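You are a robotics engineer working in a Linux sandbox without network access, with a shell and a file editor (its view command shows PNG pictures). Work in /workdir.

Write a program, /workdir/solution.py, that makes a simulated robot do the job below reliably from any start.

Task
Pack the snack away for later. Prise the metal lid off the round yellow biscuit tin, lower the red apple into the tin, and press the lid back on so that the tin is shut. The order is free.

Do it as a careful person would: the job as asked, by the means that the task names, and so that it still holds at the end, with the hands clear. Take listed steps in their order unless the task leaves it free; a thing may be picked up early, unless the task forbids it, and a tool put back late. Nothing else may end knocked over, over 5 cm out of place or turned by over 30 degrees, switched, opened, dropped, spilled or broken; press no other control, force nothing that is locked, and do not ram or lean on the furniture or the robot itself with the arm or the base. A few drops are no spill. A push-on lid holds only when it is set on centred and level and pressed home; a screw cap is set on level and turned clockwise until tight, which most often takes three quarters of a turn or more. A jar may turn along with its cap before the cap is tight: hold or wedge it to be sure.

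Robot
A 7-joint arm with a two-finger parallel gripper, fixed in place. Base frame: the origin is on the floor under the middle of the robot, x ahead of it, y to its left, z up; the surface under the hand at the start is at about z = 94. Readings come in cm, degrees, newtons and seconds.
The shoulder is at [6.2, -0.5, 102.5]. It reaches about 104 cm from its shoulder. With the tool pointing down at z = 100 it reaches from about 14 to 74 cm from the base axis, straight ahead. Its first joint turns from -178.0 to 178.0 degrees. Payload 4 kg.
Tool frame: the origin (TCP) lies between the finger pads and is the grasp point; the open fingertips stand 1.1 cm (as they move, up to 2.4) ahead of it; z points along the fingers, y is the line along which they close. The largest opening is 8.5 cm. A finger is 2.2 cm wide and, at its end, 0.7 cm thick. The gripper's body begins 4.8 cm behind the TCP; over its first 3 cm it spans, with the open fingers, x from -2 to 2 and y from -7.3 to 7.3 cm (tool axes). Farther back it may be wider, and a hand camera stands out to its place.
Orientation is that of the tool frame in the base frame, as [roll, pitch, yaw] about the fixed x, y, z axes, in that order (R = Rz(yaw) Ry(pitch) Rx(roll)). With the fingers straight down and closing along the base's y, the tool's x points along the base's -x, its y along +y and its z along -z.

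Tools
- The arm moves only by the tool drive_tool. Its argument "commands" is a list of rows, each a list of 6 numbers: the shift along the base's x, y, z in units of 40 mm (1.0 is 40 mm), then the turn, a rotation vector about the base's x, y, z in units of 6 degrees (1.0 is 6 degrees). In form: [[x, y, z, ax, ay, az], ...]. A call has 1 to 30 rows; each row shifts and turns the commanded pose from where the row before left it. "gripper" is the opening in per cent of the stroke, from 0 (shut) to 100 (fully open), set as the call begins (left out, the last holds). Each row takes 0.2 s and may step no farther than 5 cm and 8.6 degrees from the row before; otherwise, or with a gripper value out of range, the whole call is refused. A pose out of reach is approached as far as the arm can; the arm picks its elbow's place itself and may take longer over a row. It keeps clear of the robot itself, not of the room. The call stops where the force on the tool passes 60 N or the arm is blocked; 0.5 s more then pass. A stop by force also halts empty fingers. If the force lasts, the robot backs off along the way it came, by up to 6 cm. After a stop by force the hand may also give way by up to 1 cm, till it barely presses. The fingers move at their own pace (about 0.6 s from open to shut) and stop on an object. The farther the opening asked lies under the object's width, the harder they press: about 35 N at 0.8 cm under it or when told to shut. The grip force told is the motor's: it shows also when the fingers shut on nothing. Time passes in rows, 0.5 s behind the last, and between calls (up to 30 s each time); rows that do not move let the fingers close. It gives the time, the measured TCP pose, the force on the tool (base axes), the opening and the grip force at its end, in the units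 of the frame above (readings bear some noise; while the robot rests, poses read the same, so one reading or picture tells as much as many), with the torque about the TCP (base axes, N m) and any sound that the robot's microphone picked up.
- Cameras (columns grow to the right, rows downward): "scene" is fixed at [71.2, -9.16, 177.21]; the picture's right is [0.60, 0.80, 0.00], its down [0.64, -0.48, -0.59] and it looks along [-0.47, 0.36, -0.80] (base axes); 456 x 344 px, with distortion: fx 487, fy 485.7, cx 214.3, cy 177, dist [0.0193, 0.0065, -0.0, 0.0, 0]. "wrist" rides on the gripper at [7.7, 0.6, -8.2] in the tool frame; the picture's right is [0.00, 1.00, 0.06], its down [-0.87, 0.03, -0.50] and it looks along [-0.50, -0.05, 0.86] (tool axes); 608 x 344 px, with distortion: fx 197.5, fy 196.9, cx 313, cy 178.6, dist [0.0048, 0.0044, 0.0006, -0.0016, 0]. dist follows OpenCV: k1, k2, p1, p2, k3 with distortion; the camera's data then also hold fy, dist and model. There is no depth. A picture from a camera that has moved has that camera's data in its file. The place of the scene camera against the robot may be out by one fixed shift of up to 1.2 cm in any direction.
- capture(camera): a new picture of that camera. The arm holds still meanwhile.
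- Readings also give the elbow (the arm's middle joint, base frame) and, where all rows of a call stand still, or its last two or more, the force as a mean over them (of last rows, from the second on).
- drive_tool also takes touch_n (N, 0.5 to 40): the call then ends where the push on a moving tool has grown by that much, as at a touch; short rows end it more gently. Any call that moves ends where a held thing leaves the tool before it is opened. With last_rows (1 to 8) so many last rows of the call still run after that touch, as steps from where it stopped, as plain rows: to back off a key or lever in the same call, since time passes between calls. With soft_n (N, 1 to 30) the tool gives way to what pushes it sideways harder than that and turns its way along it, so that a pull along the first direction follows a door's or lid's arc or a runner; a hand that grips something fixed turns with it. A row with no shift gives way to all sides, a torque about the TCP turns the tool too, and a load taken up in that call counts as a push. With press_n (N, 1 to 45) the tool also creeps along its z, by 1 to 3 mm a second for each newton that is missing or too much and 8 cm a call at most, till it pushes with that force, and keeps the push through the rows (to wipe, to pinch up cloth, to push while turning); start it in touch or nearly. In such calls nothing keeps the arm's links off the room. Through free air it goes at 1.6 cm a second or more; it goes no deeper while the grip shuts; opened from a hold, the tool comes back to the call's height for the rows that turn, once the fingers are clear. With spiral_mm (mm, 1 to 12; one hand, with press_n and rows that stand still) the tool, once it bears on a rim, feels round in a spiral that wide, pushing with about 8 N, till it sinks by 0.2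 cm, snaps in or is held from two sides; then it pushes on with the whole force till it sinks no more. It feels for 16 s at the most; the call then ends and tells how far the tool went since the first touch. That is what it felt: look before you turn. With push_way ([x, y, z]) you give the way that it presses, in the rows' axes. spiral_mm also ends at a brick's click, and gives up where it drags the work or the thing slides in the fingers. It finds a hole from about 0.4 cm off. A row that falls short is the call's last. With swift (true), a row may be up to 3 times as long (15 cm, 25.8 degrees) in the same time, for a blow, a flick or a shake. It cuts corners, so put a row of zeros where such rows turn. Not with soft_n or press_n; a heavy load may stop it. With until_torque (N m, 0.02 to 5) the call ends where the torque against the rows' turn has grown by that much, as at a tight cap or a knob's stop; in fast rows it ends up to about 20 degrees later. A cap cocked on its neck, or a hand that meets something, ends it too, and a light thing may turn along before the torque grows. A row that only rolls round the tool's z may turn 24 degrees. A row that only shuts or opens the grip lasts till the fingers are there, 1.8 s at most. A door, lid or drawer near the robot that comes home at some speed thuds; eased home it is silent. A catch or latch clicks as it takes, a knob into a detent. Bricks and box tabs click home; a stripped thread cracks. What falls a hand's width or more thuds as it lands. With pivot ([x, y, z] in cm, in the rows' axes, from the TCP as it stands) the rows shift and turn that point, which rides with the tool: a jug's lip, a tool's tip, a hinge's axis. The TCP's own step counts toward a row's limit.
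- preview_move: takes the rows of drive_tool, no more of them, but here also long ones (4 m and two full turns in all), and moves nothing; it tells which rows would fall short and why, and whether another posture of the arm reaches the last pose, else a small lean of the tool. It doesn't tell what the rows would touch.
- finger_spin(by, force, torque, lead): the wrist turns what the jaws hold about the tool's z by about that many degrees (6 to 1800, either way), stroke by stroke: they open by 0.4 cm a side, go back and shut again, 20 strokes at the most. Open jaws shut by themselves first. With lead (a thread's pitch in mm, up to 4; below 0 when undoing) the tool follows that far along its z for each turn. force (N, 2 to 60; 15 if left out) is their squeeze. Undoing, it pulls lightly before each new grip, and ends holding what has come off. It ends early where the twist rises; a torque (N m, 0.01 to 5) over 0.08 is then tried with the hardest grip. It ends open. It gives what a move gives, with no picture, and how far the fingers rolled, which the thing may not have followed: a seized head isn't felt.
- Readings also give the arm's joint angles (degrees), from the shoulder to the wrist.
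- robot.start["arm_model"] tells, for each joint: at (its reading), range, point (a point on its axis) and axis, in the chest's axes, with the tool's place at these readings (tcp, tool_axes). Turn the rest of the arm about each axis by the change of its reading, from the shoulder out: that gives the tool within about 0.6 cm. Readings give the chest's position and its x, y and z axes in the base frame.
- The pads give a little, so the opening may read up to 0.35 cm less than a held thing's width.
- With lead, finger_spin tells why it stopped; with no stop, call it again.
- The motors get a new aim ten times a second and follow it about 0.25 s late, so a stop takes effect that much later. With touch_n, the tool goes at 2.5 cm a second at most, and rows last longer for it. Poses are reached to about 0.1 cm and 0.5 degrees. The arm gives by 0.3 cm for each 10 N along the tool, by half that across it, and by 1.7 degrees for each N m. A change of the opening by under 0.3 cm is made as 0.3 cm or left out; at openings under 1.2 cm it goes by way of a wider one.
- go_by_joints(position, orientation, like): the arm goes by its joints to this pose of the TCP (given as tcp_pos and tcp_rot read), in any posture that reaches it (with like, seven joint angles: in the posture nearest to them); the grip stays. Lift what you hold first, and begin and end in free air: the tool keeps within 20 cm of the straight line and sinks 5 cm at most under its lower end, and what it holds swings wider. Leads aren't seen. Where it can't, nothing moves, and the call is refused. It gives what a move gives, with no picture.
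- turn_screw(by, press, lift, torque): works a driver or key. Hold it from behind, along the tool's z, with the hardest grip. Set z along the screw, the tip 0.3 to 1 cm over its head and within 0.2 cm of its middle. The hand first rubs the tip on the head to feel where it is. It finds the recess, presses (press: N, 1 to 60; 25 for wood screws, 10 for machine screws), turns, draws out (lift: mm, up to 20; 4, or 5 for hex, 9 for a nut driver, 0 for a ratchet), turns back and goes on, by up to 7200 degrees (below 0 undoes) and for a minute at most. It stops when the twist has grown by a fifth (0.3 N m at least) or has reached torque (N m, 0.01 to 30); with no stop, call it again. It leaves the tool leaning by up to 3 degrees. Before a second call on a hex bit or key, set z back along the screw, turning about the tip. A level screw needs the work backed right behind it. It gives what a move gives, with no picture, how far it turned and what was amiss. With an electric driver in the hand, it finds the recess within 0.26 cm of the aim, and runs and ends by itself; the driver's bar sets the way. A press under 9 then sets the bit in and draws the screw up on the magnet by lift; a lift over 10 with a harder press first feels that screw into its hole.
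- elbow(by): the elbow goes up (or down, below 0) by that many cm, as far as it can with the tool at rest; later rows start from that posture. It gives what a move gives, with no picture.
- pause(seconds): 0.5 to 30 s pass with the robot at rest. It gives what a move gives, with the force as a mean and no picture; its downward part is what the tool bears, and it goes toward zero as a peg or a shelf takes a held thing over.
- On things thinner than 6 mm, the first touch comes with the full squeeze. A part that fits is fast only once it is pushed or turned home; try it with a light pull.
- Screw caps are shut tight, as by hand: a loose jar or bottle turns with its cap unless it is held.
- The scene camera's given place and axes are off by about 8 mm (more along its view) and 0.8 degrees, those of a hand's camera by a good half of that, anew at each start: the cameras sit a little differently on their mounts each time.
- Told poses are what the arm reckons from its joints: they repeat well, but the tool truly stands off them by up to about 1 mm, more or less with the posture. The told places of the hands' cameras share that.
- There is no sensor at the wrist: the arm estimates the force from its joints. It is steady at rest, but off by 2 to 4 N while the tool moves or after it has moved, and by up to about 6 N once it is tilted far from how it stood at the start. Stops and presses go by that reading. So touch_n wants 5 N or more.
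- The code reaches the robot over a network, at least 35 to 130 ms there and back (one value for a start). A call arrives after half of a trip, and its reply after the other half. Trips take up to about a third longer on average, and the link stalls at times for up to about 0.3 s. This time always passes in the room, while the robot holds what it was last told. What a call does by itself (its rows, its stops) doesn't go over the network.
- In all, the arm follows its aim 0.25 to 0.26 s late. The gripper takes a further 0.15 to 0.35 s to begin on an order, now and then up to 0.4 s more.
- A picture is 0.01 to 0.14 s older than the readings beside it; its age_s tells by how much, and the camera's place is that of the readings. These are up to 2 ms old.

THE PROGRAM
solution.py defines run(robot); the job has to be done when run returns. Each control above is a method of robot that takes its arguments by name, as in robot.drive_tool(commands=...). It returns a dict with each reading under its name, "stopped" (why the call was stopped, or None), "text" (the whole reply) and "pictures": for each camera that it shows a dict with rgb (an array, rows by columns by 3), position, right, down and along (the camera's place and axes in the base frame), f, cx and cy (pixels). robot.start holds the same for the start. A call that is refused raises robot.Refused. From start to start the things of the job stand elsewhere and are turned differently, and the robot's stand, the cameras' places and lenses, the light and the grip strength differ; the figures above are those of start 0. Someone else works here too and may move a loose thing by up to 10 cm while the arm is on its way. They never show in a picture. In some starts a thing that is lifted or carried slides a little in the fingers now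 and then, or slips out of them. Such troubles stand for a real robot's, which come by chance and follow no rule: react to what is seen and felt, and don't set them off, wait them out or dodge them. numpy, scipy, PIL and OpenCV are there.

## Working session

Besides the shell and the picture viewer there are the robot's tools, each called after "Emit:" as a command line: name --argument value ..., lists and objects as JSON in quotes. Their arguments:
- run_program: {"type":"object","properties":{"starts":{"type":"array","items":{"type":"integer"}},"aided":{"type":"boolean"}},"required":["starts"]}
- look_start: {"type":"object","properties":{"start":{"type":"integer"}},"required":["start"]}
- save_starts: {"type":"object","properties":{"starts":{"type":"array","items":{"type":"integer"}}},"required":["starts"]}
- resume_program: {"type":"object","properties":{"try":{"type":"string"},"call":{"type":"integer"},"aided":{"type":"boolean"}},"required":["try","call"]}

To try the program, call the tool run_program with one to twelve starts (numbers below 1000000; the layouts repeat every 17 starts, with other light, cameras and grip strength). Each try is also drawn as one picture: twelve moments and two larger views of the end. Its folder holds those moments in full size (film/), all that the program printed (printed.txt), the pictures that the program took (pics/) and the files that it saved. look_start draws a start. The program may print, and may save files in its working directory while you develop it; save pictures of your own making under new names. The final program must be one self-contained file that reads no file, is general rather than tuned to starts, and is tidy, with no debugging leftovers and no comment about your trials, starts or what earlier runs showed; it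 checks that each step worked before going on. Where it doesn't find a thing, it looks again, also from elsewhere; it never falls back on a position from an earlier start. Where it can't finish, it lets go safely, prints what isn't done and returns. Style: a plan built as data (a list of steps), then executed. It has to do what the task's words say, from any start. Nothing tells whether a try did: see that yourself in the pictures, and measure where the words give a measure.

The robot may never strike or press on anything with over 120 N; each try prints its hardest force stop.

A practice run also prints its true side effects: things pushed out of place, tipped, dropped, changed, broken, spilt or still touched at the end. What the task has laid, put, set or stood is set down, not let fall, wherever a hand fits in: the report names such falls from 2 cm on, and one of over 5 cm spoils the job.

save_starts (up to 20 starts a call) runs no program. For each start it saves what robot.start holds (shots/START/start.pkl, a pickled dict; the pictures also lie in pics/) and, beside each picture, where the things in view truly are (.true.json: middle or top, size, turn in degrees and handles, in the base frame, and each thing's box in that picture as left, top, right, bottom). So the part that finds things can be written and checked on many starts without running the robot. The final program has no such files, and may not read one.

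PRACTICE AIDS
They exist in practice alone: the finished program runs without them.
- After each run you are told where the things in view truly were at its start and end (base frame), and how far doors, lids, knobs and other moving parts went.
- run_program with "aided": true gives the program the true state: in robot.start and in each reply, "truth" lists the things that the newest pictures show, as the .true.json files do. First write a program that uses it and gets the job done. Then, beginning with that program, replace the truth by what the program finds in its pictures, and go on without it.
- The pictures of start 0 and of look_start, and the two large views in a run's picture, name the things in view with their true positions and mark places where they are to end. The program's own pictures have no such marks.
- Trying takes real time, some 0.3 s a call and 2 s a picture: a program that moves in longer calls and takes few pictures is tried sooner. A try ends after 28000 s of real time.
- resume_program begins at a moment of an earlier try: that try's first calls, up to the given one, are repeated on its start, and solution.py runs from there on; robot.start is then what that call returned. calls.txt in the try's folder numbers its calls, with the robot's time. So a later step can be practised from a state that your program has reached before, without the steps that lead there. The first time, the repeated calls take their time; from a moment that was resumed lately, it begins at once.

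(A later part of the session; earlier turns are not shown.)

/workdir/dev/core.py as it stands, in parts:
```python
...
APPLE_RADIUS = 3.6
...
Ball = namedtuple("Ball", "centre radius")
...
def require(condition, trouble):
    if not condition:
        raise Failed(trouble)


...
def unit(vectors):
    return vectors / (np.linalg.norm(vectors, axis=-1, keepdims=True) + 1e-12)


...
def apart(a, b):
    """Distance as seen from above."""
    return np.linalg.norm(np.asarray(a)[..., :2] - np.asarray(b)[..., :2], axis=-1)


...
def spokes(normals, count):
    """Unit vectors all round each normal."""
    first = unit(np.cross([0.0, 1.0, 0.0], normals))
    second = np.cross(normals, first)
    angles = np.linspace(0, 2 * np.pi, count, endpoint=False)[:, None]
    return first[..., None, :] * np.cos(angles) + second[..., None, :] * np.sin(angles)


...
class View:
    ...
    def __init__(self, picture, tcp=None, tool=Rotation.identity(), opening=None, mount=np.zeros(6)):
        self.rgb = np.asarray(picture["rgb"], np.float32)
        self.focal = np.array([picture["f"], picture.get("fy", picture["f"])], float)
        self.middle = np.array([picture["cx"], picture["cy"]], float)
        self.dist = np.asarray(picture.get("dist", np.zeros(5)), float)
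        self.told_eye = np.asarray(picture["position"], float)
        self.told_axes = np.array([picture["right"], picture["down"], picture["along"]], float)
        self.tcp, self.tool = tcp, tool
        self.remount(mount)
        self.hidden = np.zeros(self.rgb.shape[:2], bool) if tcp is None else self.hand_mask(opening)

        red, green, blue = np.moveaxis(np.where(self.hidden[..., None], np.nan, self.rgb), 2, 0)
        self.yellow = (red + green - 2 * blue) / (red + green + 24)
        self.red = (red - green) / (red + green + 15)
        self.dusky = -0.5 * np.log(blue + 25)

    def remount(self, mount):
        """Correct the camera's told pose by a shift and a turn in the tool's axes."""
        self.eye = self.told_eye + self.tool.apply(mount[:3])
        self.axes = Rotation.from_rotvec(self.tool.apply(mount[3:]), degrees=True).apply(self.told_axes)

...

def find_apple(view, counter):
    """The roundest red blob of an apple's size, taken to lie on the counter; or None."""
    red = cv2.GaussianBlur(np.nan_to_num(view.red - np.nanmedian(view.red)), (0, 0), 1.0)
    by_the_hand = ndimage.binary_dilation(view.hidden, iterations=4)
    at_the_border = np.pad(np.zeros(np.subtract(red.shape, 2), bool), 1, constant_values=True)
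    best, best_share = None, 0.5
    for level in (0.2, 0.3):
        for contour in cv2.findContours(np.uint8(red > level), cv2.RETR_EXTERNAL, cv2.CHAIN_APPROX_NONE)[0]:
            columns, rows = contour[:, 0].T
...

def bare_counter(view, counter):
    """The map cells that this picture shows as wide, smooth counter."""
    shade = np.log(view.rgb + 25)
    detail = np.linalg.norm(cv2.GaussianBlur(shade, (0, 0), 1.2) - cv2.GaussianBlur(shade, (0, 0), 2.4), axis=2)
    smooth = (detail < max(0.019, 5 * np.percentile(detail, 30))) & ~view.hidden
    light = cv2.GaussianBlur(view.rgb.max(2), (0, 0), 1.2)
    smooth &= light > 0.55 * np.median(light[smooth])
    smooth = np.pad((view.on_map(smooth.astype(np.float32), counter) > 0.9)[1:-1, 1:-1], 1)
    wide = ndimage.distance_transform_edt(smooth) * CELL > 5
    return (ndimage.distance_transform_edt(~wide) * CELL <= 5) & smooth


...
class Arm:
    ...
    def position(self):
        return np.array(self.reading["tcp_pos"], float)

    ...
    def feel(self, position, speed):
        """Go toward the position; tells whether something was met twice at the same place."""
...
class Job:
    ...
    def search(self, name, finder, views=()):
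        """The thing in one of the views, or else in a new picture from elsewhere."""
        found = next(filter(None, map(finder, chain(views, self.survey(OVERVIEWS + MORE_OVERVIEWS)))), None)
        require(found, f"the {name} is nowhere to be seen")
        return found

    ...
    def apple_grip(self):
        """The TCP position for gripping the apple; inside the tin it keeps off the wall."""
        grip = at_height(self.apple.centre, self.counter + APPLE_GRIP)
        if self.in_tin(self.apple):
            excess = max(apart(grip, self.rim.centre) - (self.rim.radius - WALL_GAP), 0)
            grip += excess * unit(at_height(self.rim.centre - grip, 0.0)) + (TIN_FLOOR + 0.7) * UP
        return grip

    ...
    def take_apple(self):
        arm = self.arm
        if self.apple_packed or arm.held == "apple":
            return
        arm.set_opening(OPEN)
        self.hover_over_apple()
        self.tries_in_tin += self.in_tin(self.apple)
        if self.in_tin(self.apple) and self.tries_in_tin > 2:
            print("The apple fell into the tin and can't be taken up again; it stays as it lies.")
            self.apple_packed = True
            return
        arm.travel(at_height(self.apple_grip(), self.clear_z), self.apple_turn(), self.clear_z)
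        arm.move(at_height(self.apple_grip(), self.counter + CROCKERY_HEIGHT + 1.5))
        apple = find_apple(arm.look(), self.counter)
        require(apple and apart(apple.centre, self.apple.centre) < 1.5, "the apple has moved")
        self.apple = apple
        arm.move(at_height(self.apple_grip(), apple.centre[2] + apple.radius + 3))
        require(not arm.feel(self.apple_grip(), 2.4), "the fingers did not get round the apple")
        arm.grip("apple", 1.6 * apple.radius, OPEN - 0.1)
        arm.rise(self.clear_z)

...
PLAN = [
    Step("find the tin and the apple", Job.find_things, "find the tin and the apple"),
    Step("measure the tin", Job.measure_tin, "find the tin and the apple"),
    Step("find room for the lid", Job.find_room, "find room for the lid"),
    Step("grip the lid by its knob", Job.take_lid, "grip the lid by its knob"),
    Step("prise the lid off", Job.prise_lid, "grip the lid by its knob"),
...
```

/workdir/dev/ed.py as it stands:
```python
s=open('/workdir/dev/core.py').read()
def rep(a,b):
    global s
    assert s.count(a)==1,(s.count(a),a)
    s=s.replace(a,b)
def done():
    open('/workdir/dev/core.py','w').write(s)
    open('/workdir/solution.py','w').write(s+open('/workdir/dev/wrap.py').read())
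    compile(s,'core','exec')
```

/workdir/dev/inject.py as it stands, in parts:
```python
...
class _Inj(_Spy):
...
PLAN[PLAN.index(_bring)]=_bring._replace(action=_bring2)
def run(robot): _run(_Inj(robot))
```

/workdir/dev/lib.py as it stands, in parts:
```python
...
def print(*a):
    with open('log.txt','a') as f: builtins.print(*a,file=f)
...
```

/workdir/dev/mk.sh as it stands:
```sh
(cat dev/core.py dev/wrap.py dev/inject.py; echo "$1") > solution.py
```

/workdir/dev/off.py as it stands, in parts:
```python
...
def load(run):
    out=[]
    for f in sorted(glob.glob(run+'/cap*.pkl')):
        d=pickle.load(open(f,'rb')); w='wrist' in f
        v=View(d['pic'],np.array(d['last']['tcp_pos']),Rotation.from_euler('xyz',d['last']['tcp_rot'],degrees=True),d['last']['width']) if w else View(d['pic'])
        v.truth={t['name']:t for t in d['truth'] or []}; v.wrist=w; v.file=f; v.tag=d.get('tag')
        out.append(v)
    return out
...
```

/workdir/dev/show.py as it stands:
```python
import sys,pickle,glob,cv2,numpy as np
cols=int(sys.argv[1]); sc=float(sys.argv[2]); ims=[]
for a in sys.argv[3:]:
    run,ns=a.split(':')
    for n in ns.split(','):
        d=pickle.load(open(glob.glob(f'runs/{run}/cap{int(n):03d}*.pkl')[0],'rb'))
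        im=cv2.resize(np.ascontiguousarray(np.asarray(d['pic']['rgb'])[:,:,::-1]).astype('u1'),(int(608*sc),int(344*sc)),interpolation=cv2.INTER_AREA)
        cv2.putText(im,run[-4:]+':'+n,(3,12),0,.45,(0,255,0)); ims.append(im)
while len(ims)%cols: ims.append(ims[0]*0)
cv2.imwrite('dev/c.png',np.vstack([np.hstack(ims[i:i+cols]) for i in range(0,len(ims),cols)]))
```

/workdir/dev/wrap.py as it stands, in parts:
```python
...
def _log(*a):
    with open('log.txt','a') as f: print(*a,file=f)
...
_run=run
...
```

Emit:
run_program --starts '[5,7,8,10,17,18,19,20]' --aided true

```text
start 5: the program ran to its end; ended at 215 s after 136 calls; force stops 0; side effects: apple was dropped, not set down; apple was let fall 11 cm into its place; picture: runs/015_start5/film.png
truly, at the start (base frame, cm): biscuit tin middle [49.6, 15.4, 99.0], turned -52.0 degrees; apple middle [26.6, 38.8, 98.0], turned 114.0 degrees; lid middle [49.6, 15.4, 103.5], turned -52.0 degrees; teaspoon middle [36.2, 47.1, 95.5], turned 12.0 degrees; sugar bowl lid middle [28.9, 55.9, 102.3], turned -4.0 degrees; sugar bowl middle [28.9, 55.9, 98.0], turned -4.0 degrees
truly, at the end (base frame, cm): biscuit tin middle [49.7, 15.3, 99.0], turned -52.0 degrees; lid middle [49.7, 15.3, 103.5], turned -51.0 degrees; near cable flap middle [74.5, 37.9, 94.5], turned to -0.0 degrees (shut 0.0, open 100.0); teaspoon middle [36.2, 47.1, 95.5], turned 12.0 degrees
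truly, parts that move: near cable flap turns from 0 (shut) to 100 (open) degrees: -0 at the start, -0 to -0 on the way, -0 at the end; far cable flap turns from 0 (shut) to 100 (open) degrees: -0 at the start, -0 to -0 on the way, -0 at the end
Could not lower the apple into the tin: the apple slipped out of the fingers.
Could not pick up the apple: the apple has moved.
Could not pick up the apple: the fingers did not get round the apple.
The apple fell into the tin and can't be taken up again; it stays as it lies.
The apple is in the tin and the lid is pressed home.

start 7: the program ran to its end; ended at 231 s after 138 calls; force stops 0; side effects: none; picture: runs/015_start7/film.png
truly, at the start (base frame, cm): biscuit tin middle [49.8, 9.3, 99.0], turned -29.0 degrees; apple middle [30.1, 31.6, 98.1], turned -164.0 degrees; lid middle [49.8, 9.3, 103.6], turned -29.0 degrees
truly, at the end (base frame, cm): biscuit tin middle [49.9, 9.3, 99.0], turned -29.0 degrees; lid middle [49.9, 9.3, 103.6], turned -28.0 degrees; teaspoon middle [39.4, 37.6, 95.5], turned -28.0 degrees; near cable flap middle [77.5, 30.1, 94.5], turned to -0.0 degrees (shut 0.0, open 100.0)
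truly, parts that move: near cable flap turns from 0 (shut) to 100 (open) degrees: -0 at the start, -0 to -0 on the way, -0 at the end; far cable flap turns from 0 (shut) to 100 (open) degrees: -0 at the start, -0 to -0 on the way, -0 at the end
Could not lower the apple into the tin: the apple slipped out of the fingers.
The apple is in the tin and the lid is pressed home.

start 8: the program ran to its end; ended at 275 s after 220 calls; force stops 0; side effects: apple was dropped, not set down; apple was let fall 12 cm into its place; picture: runs/015_start8/film.png
truly, at the start (base frame, cm): biscuit tin middle [48.5, 10.8, 99.1], turned -44.0 degrees; apple middle [30.2, 4.6, 98.2], turned -80.0 degrees; lid middle [48.5, 10.8, 103.7], turned -44.0 degrees; teaspoon middle [40.2, 46.2, 95.6], turned 69.0 degrees; sugar bowl lid middle [36.9, 58.8, 102.5], turned -30.0 degrees; sugar bowl middle [36.9, 58.8, 98.1], turned -30.0 degrees; milk jug middle [22.8, 64.6, 99.9], turned -169.0 degrees; blue mug middle [52.7, 65.1, 99.6], turned 51.0 degrees
truly, at the end (base frame, cm): biscuit tin middle [48.4, 10.7, 99.1], turned -43.0 degrees; apple middle [43.1, 11.0, 98.6], turned -82.0 degrees
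truly, parts that move: near cable flap turns from 0 (shut) to 100 (open) degrees: -0 at the start, -0 to -0 on the way, -0 at the end
Could not lower the apple into the tin: the apple slipped out of the fingers.
Could not pick up the apple: the apple is not where it was seen.
Could not pick up the apple: the apple is not where it was seen.
Could not pick up the apple: the apple is not where it was seen.
Could not pick up the apple: the apple is not where it was seen.
Could not pick up the apple: the apple is not where it was seen.
Not done: pick up the apple; lower the apple into the tin; see that the apple is in the tin; pick up the lid; bring the lid to the tin; set the lid on the tin; press the lid home; see that the tin is shut.

start 10: the program ran to its end; ended at 195 s after 133 calls; force stops 0; side effects: apple was dropped, not set down; apple was let fall 12 cm into its place; picture: runs/015_start10/film.png
truly, at the start (base frame, cm): biscuit tin middle [49.2, 15.0, 97.7], turned -51.0 degrees; apple middle [28.0, 20.5, 96.7], turned 11.0 degrees; lid middle [49.2, 15.0, 102.2], turned -51.0 degrees; teaspoon middle [40.7, 43.3, 94.2], turned 48.0 degrees; sugar bowl lid middle [35.6, 57.1, 101.0], turned -31.0 degrees; sugar bowl middle [35.6, 57.1, 96.7], turned -31.0 degrees
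truly, at the end (base frame, cm): biscuit tin middle [49.3, 14.9, 97.7], turned -51.0 degrees; lid middle [49.3, 14.9, 102.2], turned -51.0 degrees; teaspoon middle [40.7, 43.3, 94.2], turned 48.0 degrees; near cable flap middle [74.7, 38.1, 93.2], turned to -0.0 degrees (shut 0.0, open 100.0)
truly, parts that move: near cable flap turns from 0 (shut) to 100 (open) degrees: -0 at the start, -0 to -0 on the way, -0 at the end; far cable flap turns from 0 (shut) to 100 (open) degrees: -0 at the start, -0 to -0 on the way, -0 at the end
Could not lower the apple into the tin: the apple slipped out of the fingers.
Could not pick up the apple: the apple has moved.
Could not pick up the apple: the apple has moved.
The apple fell into the tin and can't be taken up again; it stays as it lies.
The apple is in the tin and the lid is pressed home.

start 17: the program ran to its end; ended at 184 s after 120 calls; force stops 0; side effects: none; picture: runs/015_start17/film.png
truly, at the start (base frame, cm): biscuit tin middle [46.9, 24.5, 98.3], turned -28.0 degrees; apple middle [23.0, 25.0, 97.3], turned 33.0 degrees; lid middle [46.9, 24.5, 102.8], turned -28.0 degrees; teaspoon middle [36.1, 47.2, 94.8], turned 79.0 degrees
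truly, at the end (base frame, cm): biscuit tin middle [47.2, 24.5, 98.3], turned -28.0 degrees; lid middle [47.2, 24.5, 102.8], turned -29.0 degrees; teaspoon middle [36.1, 47.2, 94.8], turned 79.0 degrees; near cable flap middle [71.2, 46.6, 93.8], turned to -0.0 degrees (shut 0.0, open 100.0)
truly, parts that move: near cable flap turns from 0 (shut) to 100 (open) degrees: -0 at the start, -0 to -0 on the way, -0 at the end; far cable flap turns from 0 (shut) to 100 (open) degrees: -0 at the start, -0 to -0 on the way, -0 at the end
The apple is in the tin and the lid is pressed home.

start 18: the program ran to its end; ended at 264 s after 163 calls; force stops 0; side effects: none; picture: runs/015_start18/film.png
truly, at the start (base frame, cm): biscuit tin middle [51.8, 16.2, 98.9], turned -48.0 degrees; apple middle [13.6, 40.9, 98.0], turned 178.0 degrees; lid middle [51.8, 16.2, 103.5], turned -48.0 degrees
truly, at the end (base frame, cm): biscuit tin middle [51.9, 16.1, 98.9], turned -48.0 degrees; lid middle [51.9, 16.1, 103.6], turned -47.0 degrees; teaspoon middle [43.3, 45.4, 95.4], turned 47.0 degrees; near cable flap middle [78.0, 38.7, 94.4], turned to -0.0 degrees (shut 0.0, open 100.0)
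truly, parts that move: near cable flap turns from 0 (shut) to 100 (open) degrees: -0 at the start, -0 to -0 on the way, -0 at the end; far cable flap turns from 0 (shut) to 100 (open) degrees: -0 at the start, -0 to -0 on the way, -0 at the end
Could not set the lid on the tin: the lid does not go over the rim.
The apple is in the tin and the lid is pressed home.

start 19: the program ran to its end; ended at 254 s after 170 calls; force stops 0; side effects: none; picture: runs/015_start19/film.png
truly, at the start (base frame, cm): biscuit tin middle [47.5, 10.2, 98.0], turned -57.0 degrees; apple middle [23.0, 19.8, 97.1], turned 32.0 degrees; lid middle [47.5, 10.2, 102.6], turned -57.0 degrees
truly, at the end (base frame, cm): biscuit tin middle [47.6, 10.0, 98.0], turned -57.0 degrees; lid middle [47.6, 10.0, 102.6], turned -57.0 degrees; teaspoon middle [44.0, 38.3, 94.5], turned 89.0 degrees
truly, parts that move: near cable flap turns from 0 (shut) to 100 (open) degrees: -0 at the start, -0 to -0 on the way, -0 at the end
Could not set the lid on the tin: the lid does not go over the rim.
The apple is in the tin and the lid is pressed home.

start 20: the program ran to its end; ended at 266 s after 178 calls; force stops 0; side effects: none; picture: runs/015_start20/film.png
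truly, at the start (base frame, cm): biscuit tin middle [49.2, 13.7, 98.4], turned -61.0 degrees; apple middle [23.9, 38.5, 97.5], turned 36.0 degrees; lid middle [49.2, 13.7, 103.0], turned -61.0 degrees; teaspoon middle [40.5, 47.7, 94.9], turned 17.0 degrees; sugar bowl lid middle [31.1, 59.2, 101.8], turned -81.0 degrees; sugar bowl middle [31.1, 59.2, 97.4], turned -81.0 degrees; milk jug middle [17.7, 59.1, 99.2], turned -178.0 degrees
truly, at the end (base frame, cm): biscuit tin middle [49.3, 13.6, 98.4], turned -61.0 degrees; lid middle [49.3, 13.6, 103.1], turned -58.0 degrees; teaspoon middle [40.5, 47.7, 94.9], turned 17.0 degrees; near cable flap middle [74.7, 37.4, 93.9], turned to -0.0 degrees (shut 0.0, open 100.0)
truly, parts that move: near cable flap turns from 0 (shut) to 100 (open) degrees: -0 at the start, -0 to -0 on the way, -0 at the end
Could not set the lid on the tin: the lid does not go over the rim.
The apple is in the tin and the lid is pressed home.
```

```bash
cd /workdir && for s in 5 8 10; do echo == $s; awk '/INJECT/{p=1} p' runs/015_start$s/log.txt | grep "CAP\|-> find_apple\|touch_n" | head -13 | sed -e "s/wrist.*'apple',//; s/('lid.*//; s/Ball(centre=//; s/j3.*//" | tr -d "'()" | cut -c1-110 | paste - - ; done; python3 dev/show.py 3 0.72 015_start5:18,19,21 015_start8:16,17,18 015_start10:16,17,18
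```

```text
== 5
  CAP 16  [49.2, 11.6, 98.7], 92]	   -> find_apple [49.58, 10.67, 98.39], radius=3.3917046023040474
  CAP 17  [49.2, 11.6, 98.7], 92, 	   -> find_apple [48.96, 11.82, 98.39], radius=3.748311573575437
  CAP 18  [49.2, 11.6, 98.7], 92, 	   -> find_apple None
  CAP 19  [49.2, 11.6, 98.7], 92, 	   -> find_apple [49.01, 11.74, 98.39], radius=3.7559714141471763
  CAP 20  [49.2, 11.6, 98.7], 92, 	   -> find_apple [49.18, 11.27, 98.39], radius=3.8434298118273307
  drive {touch_n: 6} 149.1 [49.2, 11.25, 99.65] [179.7, 0.2, 75.0] F [-2.0, 0.9, 2.9] w 8.5 0.1 	  drive {touch_n: 6} 150.6 [49.16, 11.23, 99.62] [179.9, 0.0, 75.4] F [-1.6, 0.0, -0.3] w 8.5 0.0 
  CAP 21  [49.4, 11.5, 98.7], 92, 	
== 8
  CAP 16  [43.1, 11.0, 98.6], 0, 	   -> find_apple None
  CAP 17  [43.1, 11.0, 98.6], 0]	   -> find_apple [43.17, 10.8 , 98.49], radius=3.492731994213074
  CAP 18  [43.1, 11.0, 98.6], 0, 	   -> find_apple None
  CAP 19  [43.1, 11.0, 98.6], 0]	   -> find_apple [43.14, 10.79, 98.49], radius=3.4943796051710527
  CAP 20  [43.1, 11.0, 98.6], 0, 	   -> find_apple None
  CAP 21  [43.1, 11.0, 98.6], 0]	   -> find_apple [43.14, 10.8 , 98.49], radius=3.5000587239904557
  CAP 22  [43.1, 11.0, 98.6], 0, 	
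== 10
  CAP 16  [45.4, 12.4, 97.4], 97]	   -> find_apple [45.47, 12.12, 97.05], radius=3.7899532107627207
  CAP 17  [45.4, 12.4, 97.4], 97, 	   -> find_apple [45.01, 12.42, 97.05], radius=3.6451308556805357
  CAP 18  [45.4, 12.4, 97.4], 97, 	   -> find_apple None
  CAP 19  [45.4, 12.4, 97.4], 97, 	   -> find_apple [45.03, 12.37, 97.05], radius=3.662455196568803
  CAP 20  [45.4, 12.4, 97.4], 97, 	   -> find_apple None
  CAP 21  [45.4, 12.4, 97.4], 97, 	   -> find_apple [45.02, 12.37, 97.05], radius=3.6530275731988198
  CAP 22  [45.4, 12.4, 97.4], 97, 	
```

View /workdir/dev/c.png

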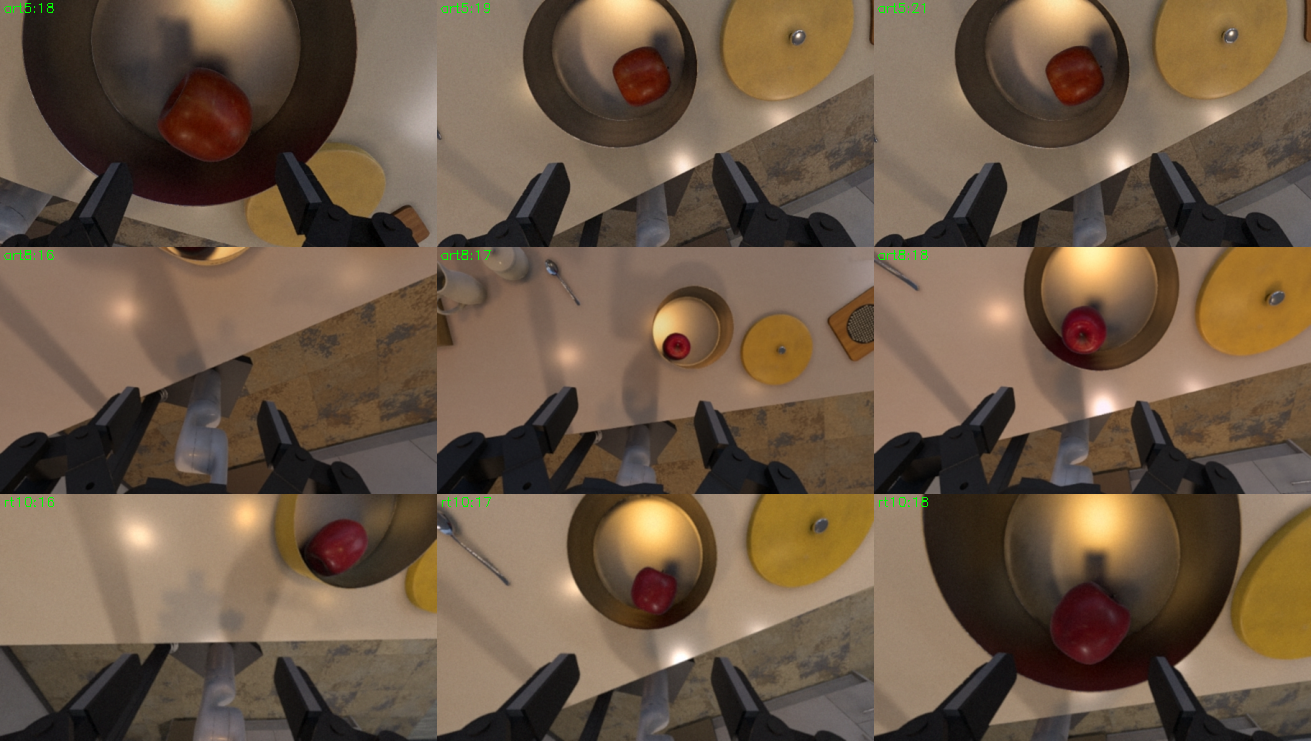

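```bash
cd /workdir && python3 - <<'E'
import sys; sys.path.insert(0,'/workdir/dev')
import ed
from ed import *
a=ed.s.index('def find_apple('); b=ed.s.index('def bare_counter(')
ed.s=ed.s[:a]+'''def red_outlines(view):
    """Outlines of red blobs. The stricter tests part the apple from its dim image in the tin's wall."""
    red, green, _ = np.moveaxis(view.rgb, 2, 0)
    by_the_hand = ndimage.binary_dilation(view.hidden, iterations=4)
    at_the_border = np.pad(np.zeros(np.subtract(red.shape, 2), bool), 1, constant_values=True)
    for dimness, level in ((15, 0.2), (15, 0.3), (100, 0.12), (100, 0.17), (100, 0.23)):
        redness = cv2.GaussianBlur((red - green) / (red + green + dimness), (0, 0), 1.0)
        blobs = ndimage.binary_opening((redness > np.median(redness) + level) & ~view.hidden, iterations=2)
        for contour in cv2.findContours(np.uint8(blobs), cv2.RETR_EXTERNAL, cv2.CHAIN_APPROX_NONE)[0]:
            columns, rows = contour[:, 0].T
            pixels = contour[:, 0][~by_the_hand[rows, columns]]
            if len(pixels) >= 40 and not at_the_border[rows, columns].any():
                yield pixels


def find_apple(view, counter):
    """The roundest red blob of an apple's size, taken to lie on the counter; or None."""
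    def misses(cone):
        return np.arccos(np.clip(rays @ unit(cone[:3]), -1, 1)) - cone[3]

    best, best_share = None, 0.5
    for rays in map(view.rays, red_outlines(view)):
        axis = unit(rays.mean(0))
        width = np.median(misses(np.r_[axis, 0]))
        cone = least_squares(misses, np.r_[axis, width], loss="cauchy", f_scale=0.08 * width).x
        axis = unit(cone[:3])
        distance = (counter + APPLE_RADIUS - view.eye[2]) / min(axis[2], -1e-2)
        ball = Ball(view.eye + distance * axis, distance * np.sin(cone[3]))
        on_outline = rays[abs(misses(cone)) < 0.1 * cone[3]]
        share = len(set((on_outline @ spokes(axis, 24).T).argmax(1))) / 24
        compact = np.mean(misses(cone) > 0.3 * cone[3]) < 0.2
        if compact and abs(ball.radius / APPLE_RADIUS - 1) < 0.2 and share > best_share:
            best, best_share = ball, share + 0.1
    return best


'''+ed.s[b:]
rep('''        self.red = (red - green) / (red + green + 15)
''','')
rep('''        require(not arm.feel(self.apple_grip(), 2.4), "the fingers did not get round the apple")
''','''        arm.feel(self.apple_grip(), 2.4)
        require(arm.position[2] < self.apple_grip()[2] + 0.7, "the fingers did not get round the apple")
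''')
done()
E
cat > dev/ap.py <<'E'
import sys,re; sys.path.insert(0,'dev')
from off import *
for run in sys.argv[1:]:
    V=load(run)[:24]; T={}
    for v in V[:3]: T.update(v.truth)
    m=np.array([float(x) for x in re.search(r'calibrate .*\(\[(.*?)\]\)\)\n',open(run+'/log.txt').read())[1].split(',')])
    z=T['biscuit tin']['foot_top_z'][0]; o=[]; A=T['apple']['centre']; bad=[]
    for i,v in enumerate(V):
        v.remount(m)
        if 'apple' in v.truth: A=v.truth['apple']['centre']
        if v.tag.startswith('lower'): continue
        a=find_apple(v,z)
        if v.tag.startswith('find the tin') or v.tag in('pick up the apple','see that the apple is in the tin'):
            o.append(v.tag[0]+('-' if a is None else '%.1f'%apart(a.centre,A)))
        elif a and apart(a.centre,A)>1.5: bad.append((i+1,round(float(apart(a.centre,A)),1)))
    print(run[5:],' '.join(o),bad or '')
E
python3 -W ignore dev/ap.py runs/015_* runs/014_start[5789] runs/013_*
```

```text
015_start10 f0.1 f0.1 f- p0.1 p0.1 p0.5 p0.4 p0.8 p0.4 p0.8 p0.4 s0.8 
015_start17 f0.3 f0.2 f- p0.1 p0.1 s0.2 [(18, 1.6)]
015_start18 f0.4 f0.5 f- p0.1 p0.1 s0.1 
015_start19 f0.2 f0.2 f- p0.1 p0.0 s0.2 
015_start20 f0.2 f0.1 f- p0.1 p0.2 s0.4 
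015_start5 f0.3 f0.1 f- p0.1 p0.1 p0.6 p0.4 p0.4 p0.3 p0.4 p0.3 s0.2 
015_start7 f0.3 f0.1 f- p0.1 p0.1 p1.4 p0.5 p0.4 p0.6 s0.3 
015_start8 f0.1 f- f0.2 p0.1 p0.1 p- p0.2 p0.3 p0.2 p0.3 p0.2 p0.3 p0.2 p0.3 
014_start5 f0.3 f0.0 f- p0.1 p0.1 p- p0.1 p0.5 s0.4 
014_start7 f0.2 f0.0 f- p0.0 p0.0 p0.9 p0.3 s0.5 
014_start8 f0.1 f- f0.3 p0.1 p0.1 p0.1 p0.2 p0.2 s0.3 
014_start9 f0.1 f0.1 f- p0.2 p0.2 p0.1 p0.0 p0.1 s0.3 [(21, 1.6)]
013_start1001 f- f0.2 f- p0.1 p0.1 s0.2 
013_start1007 f0.2 f0.1 f0.4 p0.2 p0.2 s0.2 
013_start1008 f0.4 f0.1 f- p0.2 p0.2 s0.4 s0.3 
013_start1009 f- f0.2 f- 
013_start1010 f0.1 f0.0 f- p0.1 p0.1 s0.1 
013_start1011 f0.3 f- f0.4 p0.2 p0.1 s0.3 
013_start1012 f0.1 f0.1 f- p0.1 p0.1 s0.2 
013_start1013 f0.3 f0.3 f- p0.2 p0.2 s0.4 
013_start1014 f0.4 f0.2 f0.5 p0.2 p0.2 s0.2 
013_start1015 f0.0 f0.1 f- p0.1 p0.1 s0.4 [(18, 1.7)]
013_start1016 f0.4 f0.1 f- p0.2 p0.2 s0.3 
013_start1017 f0.1 f0.1 f- p0.0 p0.1 s0.2 
```

```bash
cd /workdir && python3 - <<'E'
w=open('dev/inject.py').read()
w=w.replace("def run(robot): _run(_Inj(robot))","""def _stale(st,attr):
    used=[]
    def g(job):
        p=job.arm.robot.plan
        if p and p[0]=='stale' and not used:
            used.append(1); t=getattr(job,attr); setattr(job,attr,t._replace(centre=t.centre+np.r_[p[1],0])); _log('INJECT stale',attr)
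        st.action(job)
    return st._replace(action=g)
_S={'measure the tin':'lid','pick up the apple':'apple','lower the apple into the tin':'rim','see that the apple is in the tin':'rim','pick up the lid':'lid'}
PLAN[:]=[_stale(st,_S[st.name]) if st.name in _S else st for st in PLAN]
def run(robot): _run(_Inj(robot))""")
open('dev/inject.py','w').write(w)
E
sh dev/mk.sh "P,A,B='set the lid down','lower the apple into the tin','bring the lid to the tin'
INJECT={5:(A,5),8:(A,6),10:(A,7.5),11:('stale',(-9.5,-3)),12:('stale',(9.5,3)),13:('stale',(4,-9)),14:('stale',(-3,9.5))}"
```

```text
(no output)
```

Emit:
run_program --starts '[5,8,10,28,29,30,31]' --aided true

```text
start 5: the program ran to its end; ended at 225 s after 137 calls; force stops 0; side effects: apple was dropped, not set down; apple was let fall 10 cm into its place; picture: runs/016_start5/film.png
truly, at the start (base frame, cm): biscuit tin middle [49.6, 15.4, 99.0], turned -52.0 degrees; apple middle [26.6, 38.8, 98.0], turned 114.0 degrees; lid middle [49.6, 15.4, 103.5], turned -52.0 degrees; teaspoon middle [36.2, 47.1, 95.5], turned 12.0 degrees; sugar bowl lid middle [28.9, 55.9, 102.3], turned -4.0 degrees; sugar bowl middle [28.9, 55.9, 98.0], turned -4.0 degrees
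truly, at the end (base frame, cm): biscuit tin middle [49.8, 15.2, 99.0], turned -52.0 degrees; lid middle [49.8, 15.2, 103.5], turned -52.0 degrees; near cable flap middle [74.5, 37.9, 94.5], turned to -0.0 degrees (shut 0.0, open 100.0); teaspoon middle [36.2, 47.1, 95.5], turned 12.0 degrees
truly, parts that move: near cable flap turns from 0 (shut) to 100 (open) degrees: -0 at the start, -0 to -0 on the way, -0 at the end; far cable flap turns from 0 (shut) to 100 (open) degrees: -0 at the start, -0 to -0 on the way, -0 at the end
Could not lower the apple into the tin: the apple slipped out of the fingers.
The apple is in the tin and the lid is pressed home.

start 8: the program ran to its end; ended at 222 s after 138 calls; force stops 0; side effects: apple was dropped, not set down; apple was let fall 12 cm into its place; picture: runs/016_start8/film.png
truly, at the start (base frame, cm): biscuit tin middle [48.5, 10.8, 99.1], turned -44.0 degrees; apple middle [30.2, 4.6, 98.2], turned -80.0 degrees; lid middle [48.5, 10.8, 103.7], turned -44.0 degrees; teaspoon middle [40.2, 46.2, 95.6], turned 69.0 degrees; sugar bowl lid middle [36.9, 58.8, 102.5], turned -30.0 degrees; sugar bowl middle [36.9, 58.8, 98.1], turned -30.0 degrees; milk jug middle [22.8, 64.6, 99.9], turned -169.0 degrees; blue mug middle [52.7, 65.1, 99.6], turned 51.0 degrees
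truly, at the end (base frame, cm): biscuit tin middle [48.6, 10.7, 99.1], turned -44.0 degrees; lid middle [48.6, 10.7, 103.7], turned -44.0 degrees
truly, parts that move: near cable flap turns from 0 (shut) to 100 (open) degrees: -0 at the start, -0 to -0 on the way, -0 at the end
Could not lower the apple into the tin: the apple slipped out of the fingers.
The apple is in the tin and the lid is pressed home.

start 10: the program ran to its end; ended at 205 s after 134 calls; force stops 0; side effects: apple was dropped, not set down; apple was let fall 11 cm into its place; picture: runs/016_start10/film.png
truly, at the start (base frame, cm): biscuit tin middle [49.2, 15.0, 97.7], turned -51.0 degrees; apple middle [28.0, 20.5, 96.7], turned 11.0 degrees; lid middle [49.2, 15.0, 102.2], turned -51.0 degrees; teaspoon middle [40.7, 43.3, 94.2], turned 48.0 degrees; sugar bowl lid middle [35.6, 57.1, 101.0], turned -31.0 degrees; sugar bowl middle [35.6, 57.1, 96.7], turned -31.0 degrees
truly, at the end (base frame, cm): biscuit tin middle [49.2, 14.9, 97.7], turned -51.0 degrees; lid middle [49.2, 14.9, 102.2], turned -51.0 degrees; teaspoon middle [40.7, 43.3, 94.2], turned 48.0 degrees; near cable flap middle [74.7, 38.1, 93.2], turned to -0.0 degrees (shut 0.0, open 100.0)
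truly, parts that move: near cable flap turns from 0 (shut) to 100 (open) degrees: -0 at the start, -0 to -0 on the way, -0 at the end; far cable flap turns from 0 (shut) to 100 (open) degrees: -0 at the start, -0 to -0 on the way, -0 at the end
Could not lower the apple into the tin: the apple slipped out of the fingers.
The apple is in the tin and the lid is pressed home.

start 28: the program ran to its end; ended at 208 s after 131 calls; force stops 0; side effects: none; picture: runs/016_start28/film.png
truly, at the start (base frame, cm): biscuit tin middle [43.3, 20.3, 97.9], turned -51.0 degrees; apple middle [39.3, 47.6, 97.0], turned 56.0 degrees; lid middle [43.3, 20.3, 102.5], turned -51.0 degrees
truly, at the end (base frame, cm): biscuit tin middle [43.3, 20.4, 97.9], turned -52.0 degrees; lid middle [43.3, 20.4, 102.5], turned -51.0 degrees; teaspoon middle [29.0, 44.8, 94.4], turned 79.0 degrees; near cable flap middle [66.6, 44.0, 93.4], turned to -0.0 degrees (shut 0.0, open 100.0)
truly, parts that move: near cable flap turns from 0 (shut) to 100 (open) degrees: -0 at the start, -0 to -0 on the way, -0 at the end; far cable flap turns from 0 (shut) to 100 (open) degrees: -0 at the start, -0 to -0 on the way, -0 at the end
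The apple is in the tin and the lid is pressed home.

start 29: the program ran to its end; ended at 207 s after 136 calls; force stops 0; side effects: none; picture: runs/016_start29/film.png
truly, at the start (base frame, cm): biscuit tin middle [48.8, 10.3, 98.8], turned -37.0 degrees; apple middle [32.6, 31.1, 97.8], turned -42.0 degrees; lid middle [48.8, 10.3, 103.3], turned -37.0 degrees; teaspoon middle [44.6, 45.1, 95.3], turned 55.0 degrees; sugar bowl lid middle [41.8, 58.6, 102.1], turned -43.0 degrees; sugar bowl middle [41.8, 58.6, 97.8], turned -43.0 degrees; blue mug middle [52.7, 59.5, 99.3], turned 116.0 degrees; milk jug middle [20.7, 64.7, 99.5], turned 114.0 degrees; flask cup middle [48.5, 73.9, 116.8], turned -27.0 degrees
truly, at the end (base frame, cm): biscuit tin middle [49.0, 10.3, 98.8], turned -37.0 degrees; lid middle [49.0, 10.3, 103.3], turned -37.0 degrees; near cable flap middle [77.2, 30.2, 94.3], turned to -0.0 degrees (shut 0.0, open 100.0); teaspoon middle [44.6, 45.1, 95.3], turned 55.0 degrees
truly, parts that move: near cable flap turns from 0 (shut) to 100 (open) degrees: -0 at the start, -0 to -0 on the way, -0 at the end; far cable flap turns from 0 (shut) to 100 (open) degrees: -0 at the start, -0 to -0 on the way, -0 at the end
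The apple is in the tin and the lid is pressed home.

start 30: the program ran to its end; ended at 198 s after 134 calls; force stops 0; side effects: none; picture: runs/016_start30/film.png
truly, at the start (base frame, cm): biscuit tin middle [46.8, 22.9, 97.3], turned -56.0 degrees; apple middle [15.8, 34.6, 96.4], turned 66.0 degrees; lid middle [46.8, 22.9, 101.9], turned -56.0 degrees; teaspoon middle [27.4, 49.2, 93.8], turned 45.0 degrees; sugar bowl lid middle [30.5, 64.4, 100.7], turned -45.0 degrees; sugar bowl middle [30.5, 64.4, 96.3], turned -45.0 degrees
truly, at the end (base frame, cm): biscuit tin middle [46.9, 22.8, 97.3], turned -56.0 degrees; lid middle [46.9, 22.8, 101.9], turned -56.0 degrees; teaspoon middle [27.4, 49.2, 93.8], turned 45.0 degrees
truly, parts that move: near cable flap turns from 0 (shut) to 100 (open) degrees: -0 at the start, -0 to -0 on the way, -0 at the end
The apple is in the tin and the lid is pressed home.

start 31: the program ran to its end; ended at 202 s after 134 calls; force stops 0; side effects: none; picture: runs/016_start31/film.png
truly, at the start (base frame, cm): biscuit tin middle [52.2, 10.5, 99.0], turned -46.0 degrees; apple middle [25.1, 23.9, 98.1], turned -167.0 degrees; lid middle [52.2, 10.5, 103.6], turned -46.0 degrees; teaspoon middle [46.2, 37.9, 95.5], turned 53.0 degrees; sugar bowl lid middle [46.4, 55.7, 102.4], turned -42.0 degrees; sugar bowl middle [46.4, 55.7, 98.0], turned -42.0 degrees
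truly, at the end (base frame, cm): biscuit tin middle [52.3, 10.4, 99.0], turned -46.0 degrees; lid middle [52.3, 10.4, 103.6], turned -47.0 degrees; teaspoon middle [46.2, 37.9, 95.5], turned 53.0 degrees; near cable flap middle [79.4, 27.8, 94.5], turned to -0.0 degrees (shut 0.0, open 100.0)
truly, parts that move: near cable flap turns from 0 (shut) to 100 (open) degrees: -0 at the start, -0 to -0 on the way, -0 at the end; far cable flap turns from 0 (shut) to 100 (open) degrees: -0 at the start, -0 to -0 on the way, -0 at the end
The apple is in the tin and the lid is pressed home.
```

```bash
cd /workdir && for r in 015_start7 016_start5 016_start8 016_start10; do echo == $r; awk '/INJECT/{p=1} /STEP pick up the lid/{p=0} p' runs/$r/log.txt | grep "CAP\|gripper\|-> land" | sed -e "s/wrist.*'apple',//; s/('lid.*//; s/\] \[.*\] F/] F/; s/j3.*//" | tr -d "'()" | cut -c1-100 | paste - - ; done
```

```text
== 015_start7
  drive {gripper: 100} 117.0 [43.84, 15.95, 110.83] F [1.1, 0.0, 0.1] w 8.52 0.2 	  drive {gripper: 0} 118.9 [43.84, 15.95, 110.82] F [1.1, 0.0, 0.2] w 0.0 30.4 
  drive {gripper: 100.0} 122.3 [49.76, 9.27, 112.21] F [0.4, 0.5, 0.3] w 8.52 0.0 	  CAP 16  [51.0, 8.3, 98.4], 177]
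  CAP 17  [51.0, 8.3, 98.4], 177, 	  CAP 18  [51.0, 8.3, 98.4], 177, 
  CAP 19  [51.0, 8.3, 98.4], 177, 	  drive {gripper: 0.0} 147.8 [51.27, 7.89, 99.14] F [0.4, 0.5, 0.5] w 7.2 37.0 
  CAP 20  [50.4, 9.4, 111.5], 177, 	   -> land 0.6928592460165959
  drive {gripper: 100.0} 169.5 [49.8, 9.29, 99.16] F [0.4, 1.1, 0.3] w 8.49 0.1 	  CAP 21  [50.3, 9.4, 98.4], 177, 
== 016_start5
  drive {gripper: 100} 112.9 [46.0, 19.03, 110.8] F [-1.2, -0.5, 1.1] w 8.5 0.1 	  drive {gripper: 0} 114.7 [46.0, 19.03, 110.79] F [-1.2, -0.5, 1.1] w 0.0 30.8 
  drive {gripper: 100.0} 117.8 [49.52, 15.35, 112.27] F [-2.3, -0.9, -0.2] w 8.5 0.0 	  CAP 16  [54.4, 12.8, 98.6], 94]
  CAP 17  [54.4, 12.8, 98.6], 94]	  CAP 18  [54.4, 12.8, 98.6], 94, 
  CAP 19  [54.4, 12.8, 98.6], 94, 	  drive {gripper: 0.0} 145.0 [53.34, 13.4, 99.2] F [-0.2, -1.3, 1.5] w 6.44 38.4 
  CAP 20  [48.1, 15.1, 111.7], 92, 	   -> land 0.6990717068313899
  drive {gripper: 100.0} 167.0 [49.73, 15.26, 99.2] F [0.0, -0.9, 2.6] w 8.5 0.0 	  CAP 21  [48.3, 15.0, 98.6], 94, 
== 016_start8
  drive {gripper: 100} 116.5 [42.86, 8.82, 110.85] F [-0.3, -0.9, 0.0] w 8.48 0.1 	  drive {gripper: 0} 118.3 [42.87, 8.82, 110.85] F [-0.5, -0.9, 0.0] w 0.0 18.6 
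  drive {gripper: 100.0} 128.5 [48.48, 10.75, 112.39] F [0.1, 0.0, -0.6] w 8.48 0.0 	  CAP 16  [43.1, 10.7, 98.6], 0, 
  CAP 17  [43.1, 10.7, 98.6], 0]	  CAP 18  [43.1, 10.7, 98.6], 0, 
  CAP 19  [43.1, 10.7, 98.6], 0, 	  drive {gripper: 0.0} 147.4 [44.12, 10.7, 99.33] F [0.2, -1.0, 3.0] w 7.13 24.0 
  CAP 20  [47.5, 10.6, 111.6], 0, 	   -> land 0.7489770740514672
  drive {gripper: 100.0} 163.3 [48.55, 10.73, 99.34] F [-0.1, -1.1, -0.5] w 8.51 0.1 	  CAP 21  [47.6, 10.6, 98.6], 0, 
== 016_start10
  drive {gripper: 100} 110.3 [41.97, 16.82, 109.44] F [0.1, -0.1, -0.5] w 8.51 0.0 	  drive {gripper: 0} 112.1 [41.97, 16.82, 109.44] F [0.2, -0.2, -0.4] w 0.0 17.1 
  drive {gripper: 100.0} 115.3 [49.24, 15.05, 110.86] F [-0.8, -0.4, 0.5] w 8.51 0.2 	  CAP 16  [45.0, 13.2, 97.3], 94]
  CAP 17  [45.0, 13.2, 97.3], 94, 	  CAP 18  [45.0, 13.2, 97.3], 94, 
  drive {gripper: 0.0} 131.4 [45.18, 13.42, 97.88] F [-0.1, -1.5, 2.5] w 7.69 20.7 	  CAP 19  [49.0, 14.8, 110.4], 94, 
   -> land 0.7027990148396839	  drive {gripper: 100.0} 146.9 [49.18, 14.98, 97.86] F [-0.2, -0.9, 0.4] w 8.51 0.1 
  CAP 20  [49.0, 14.8, 97.3], 94, 	
```

```bash
cd /workdir && cat dev/core.py dev/wrap.py > solution.py
```

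```text
(no output)
```

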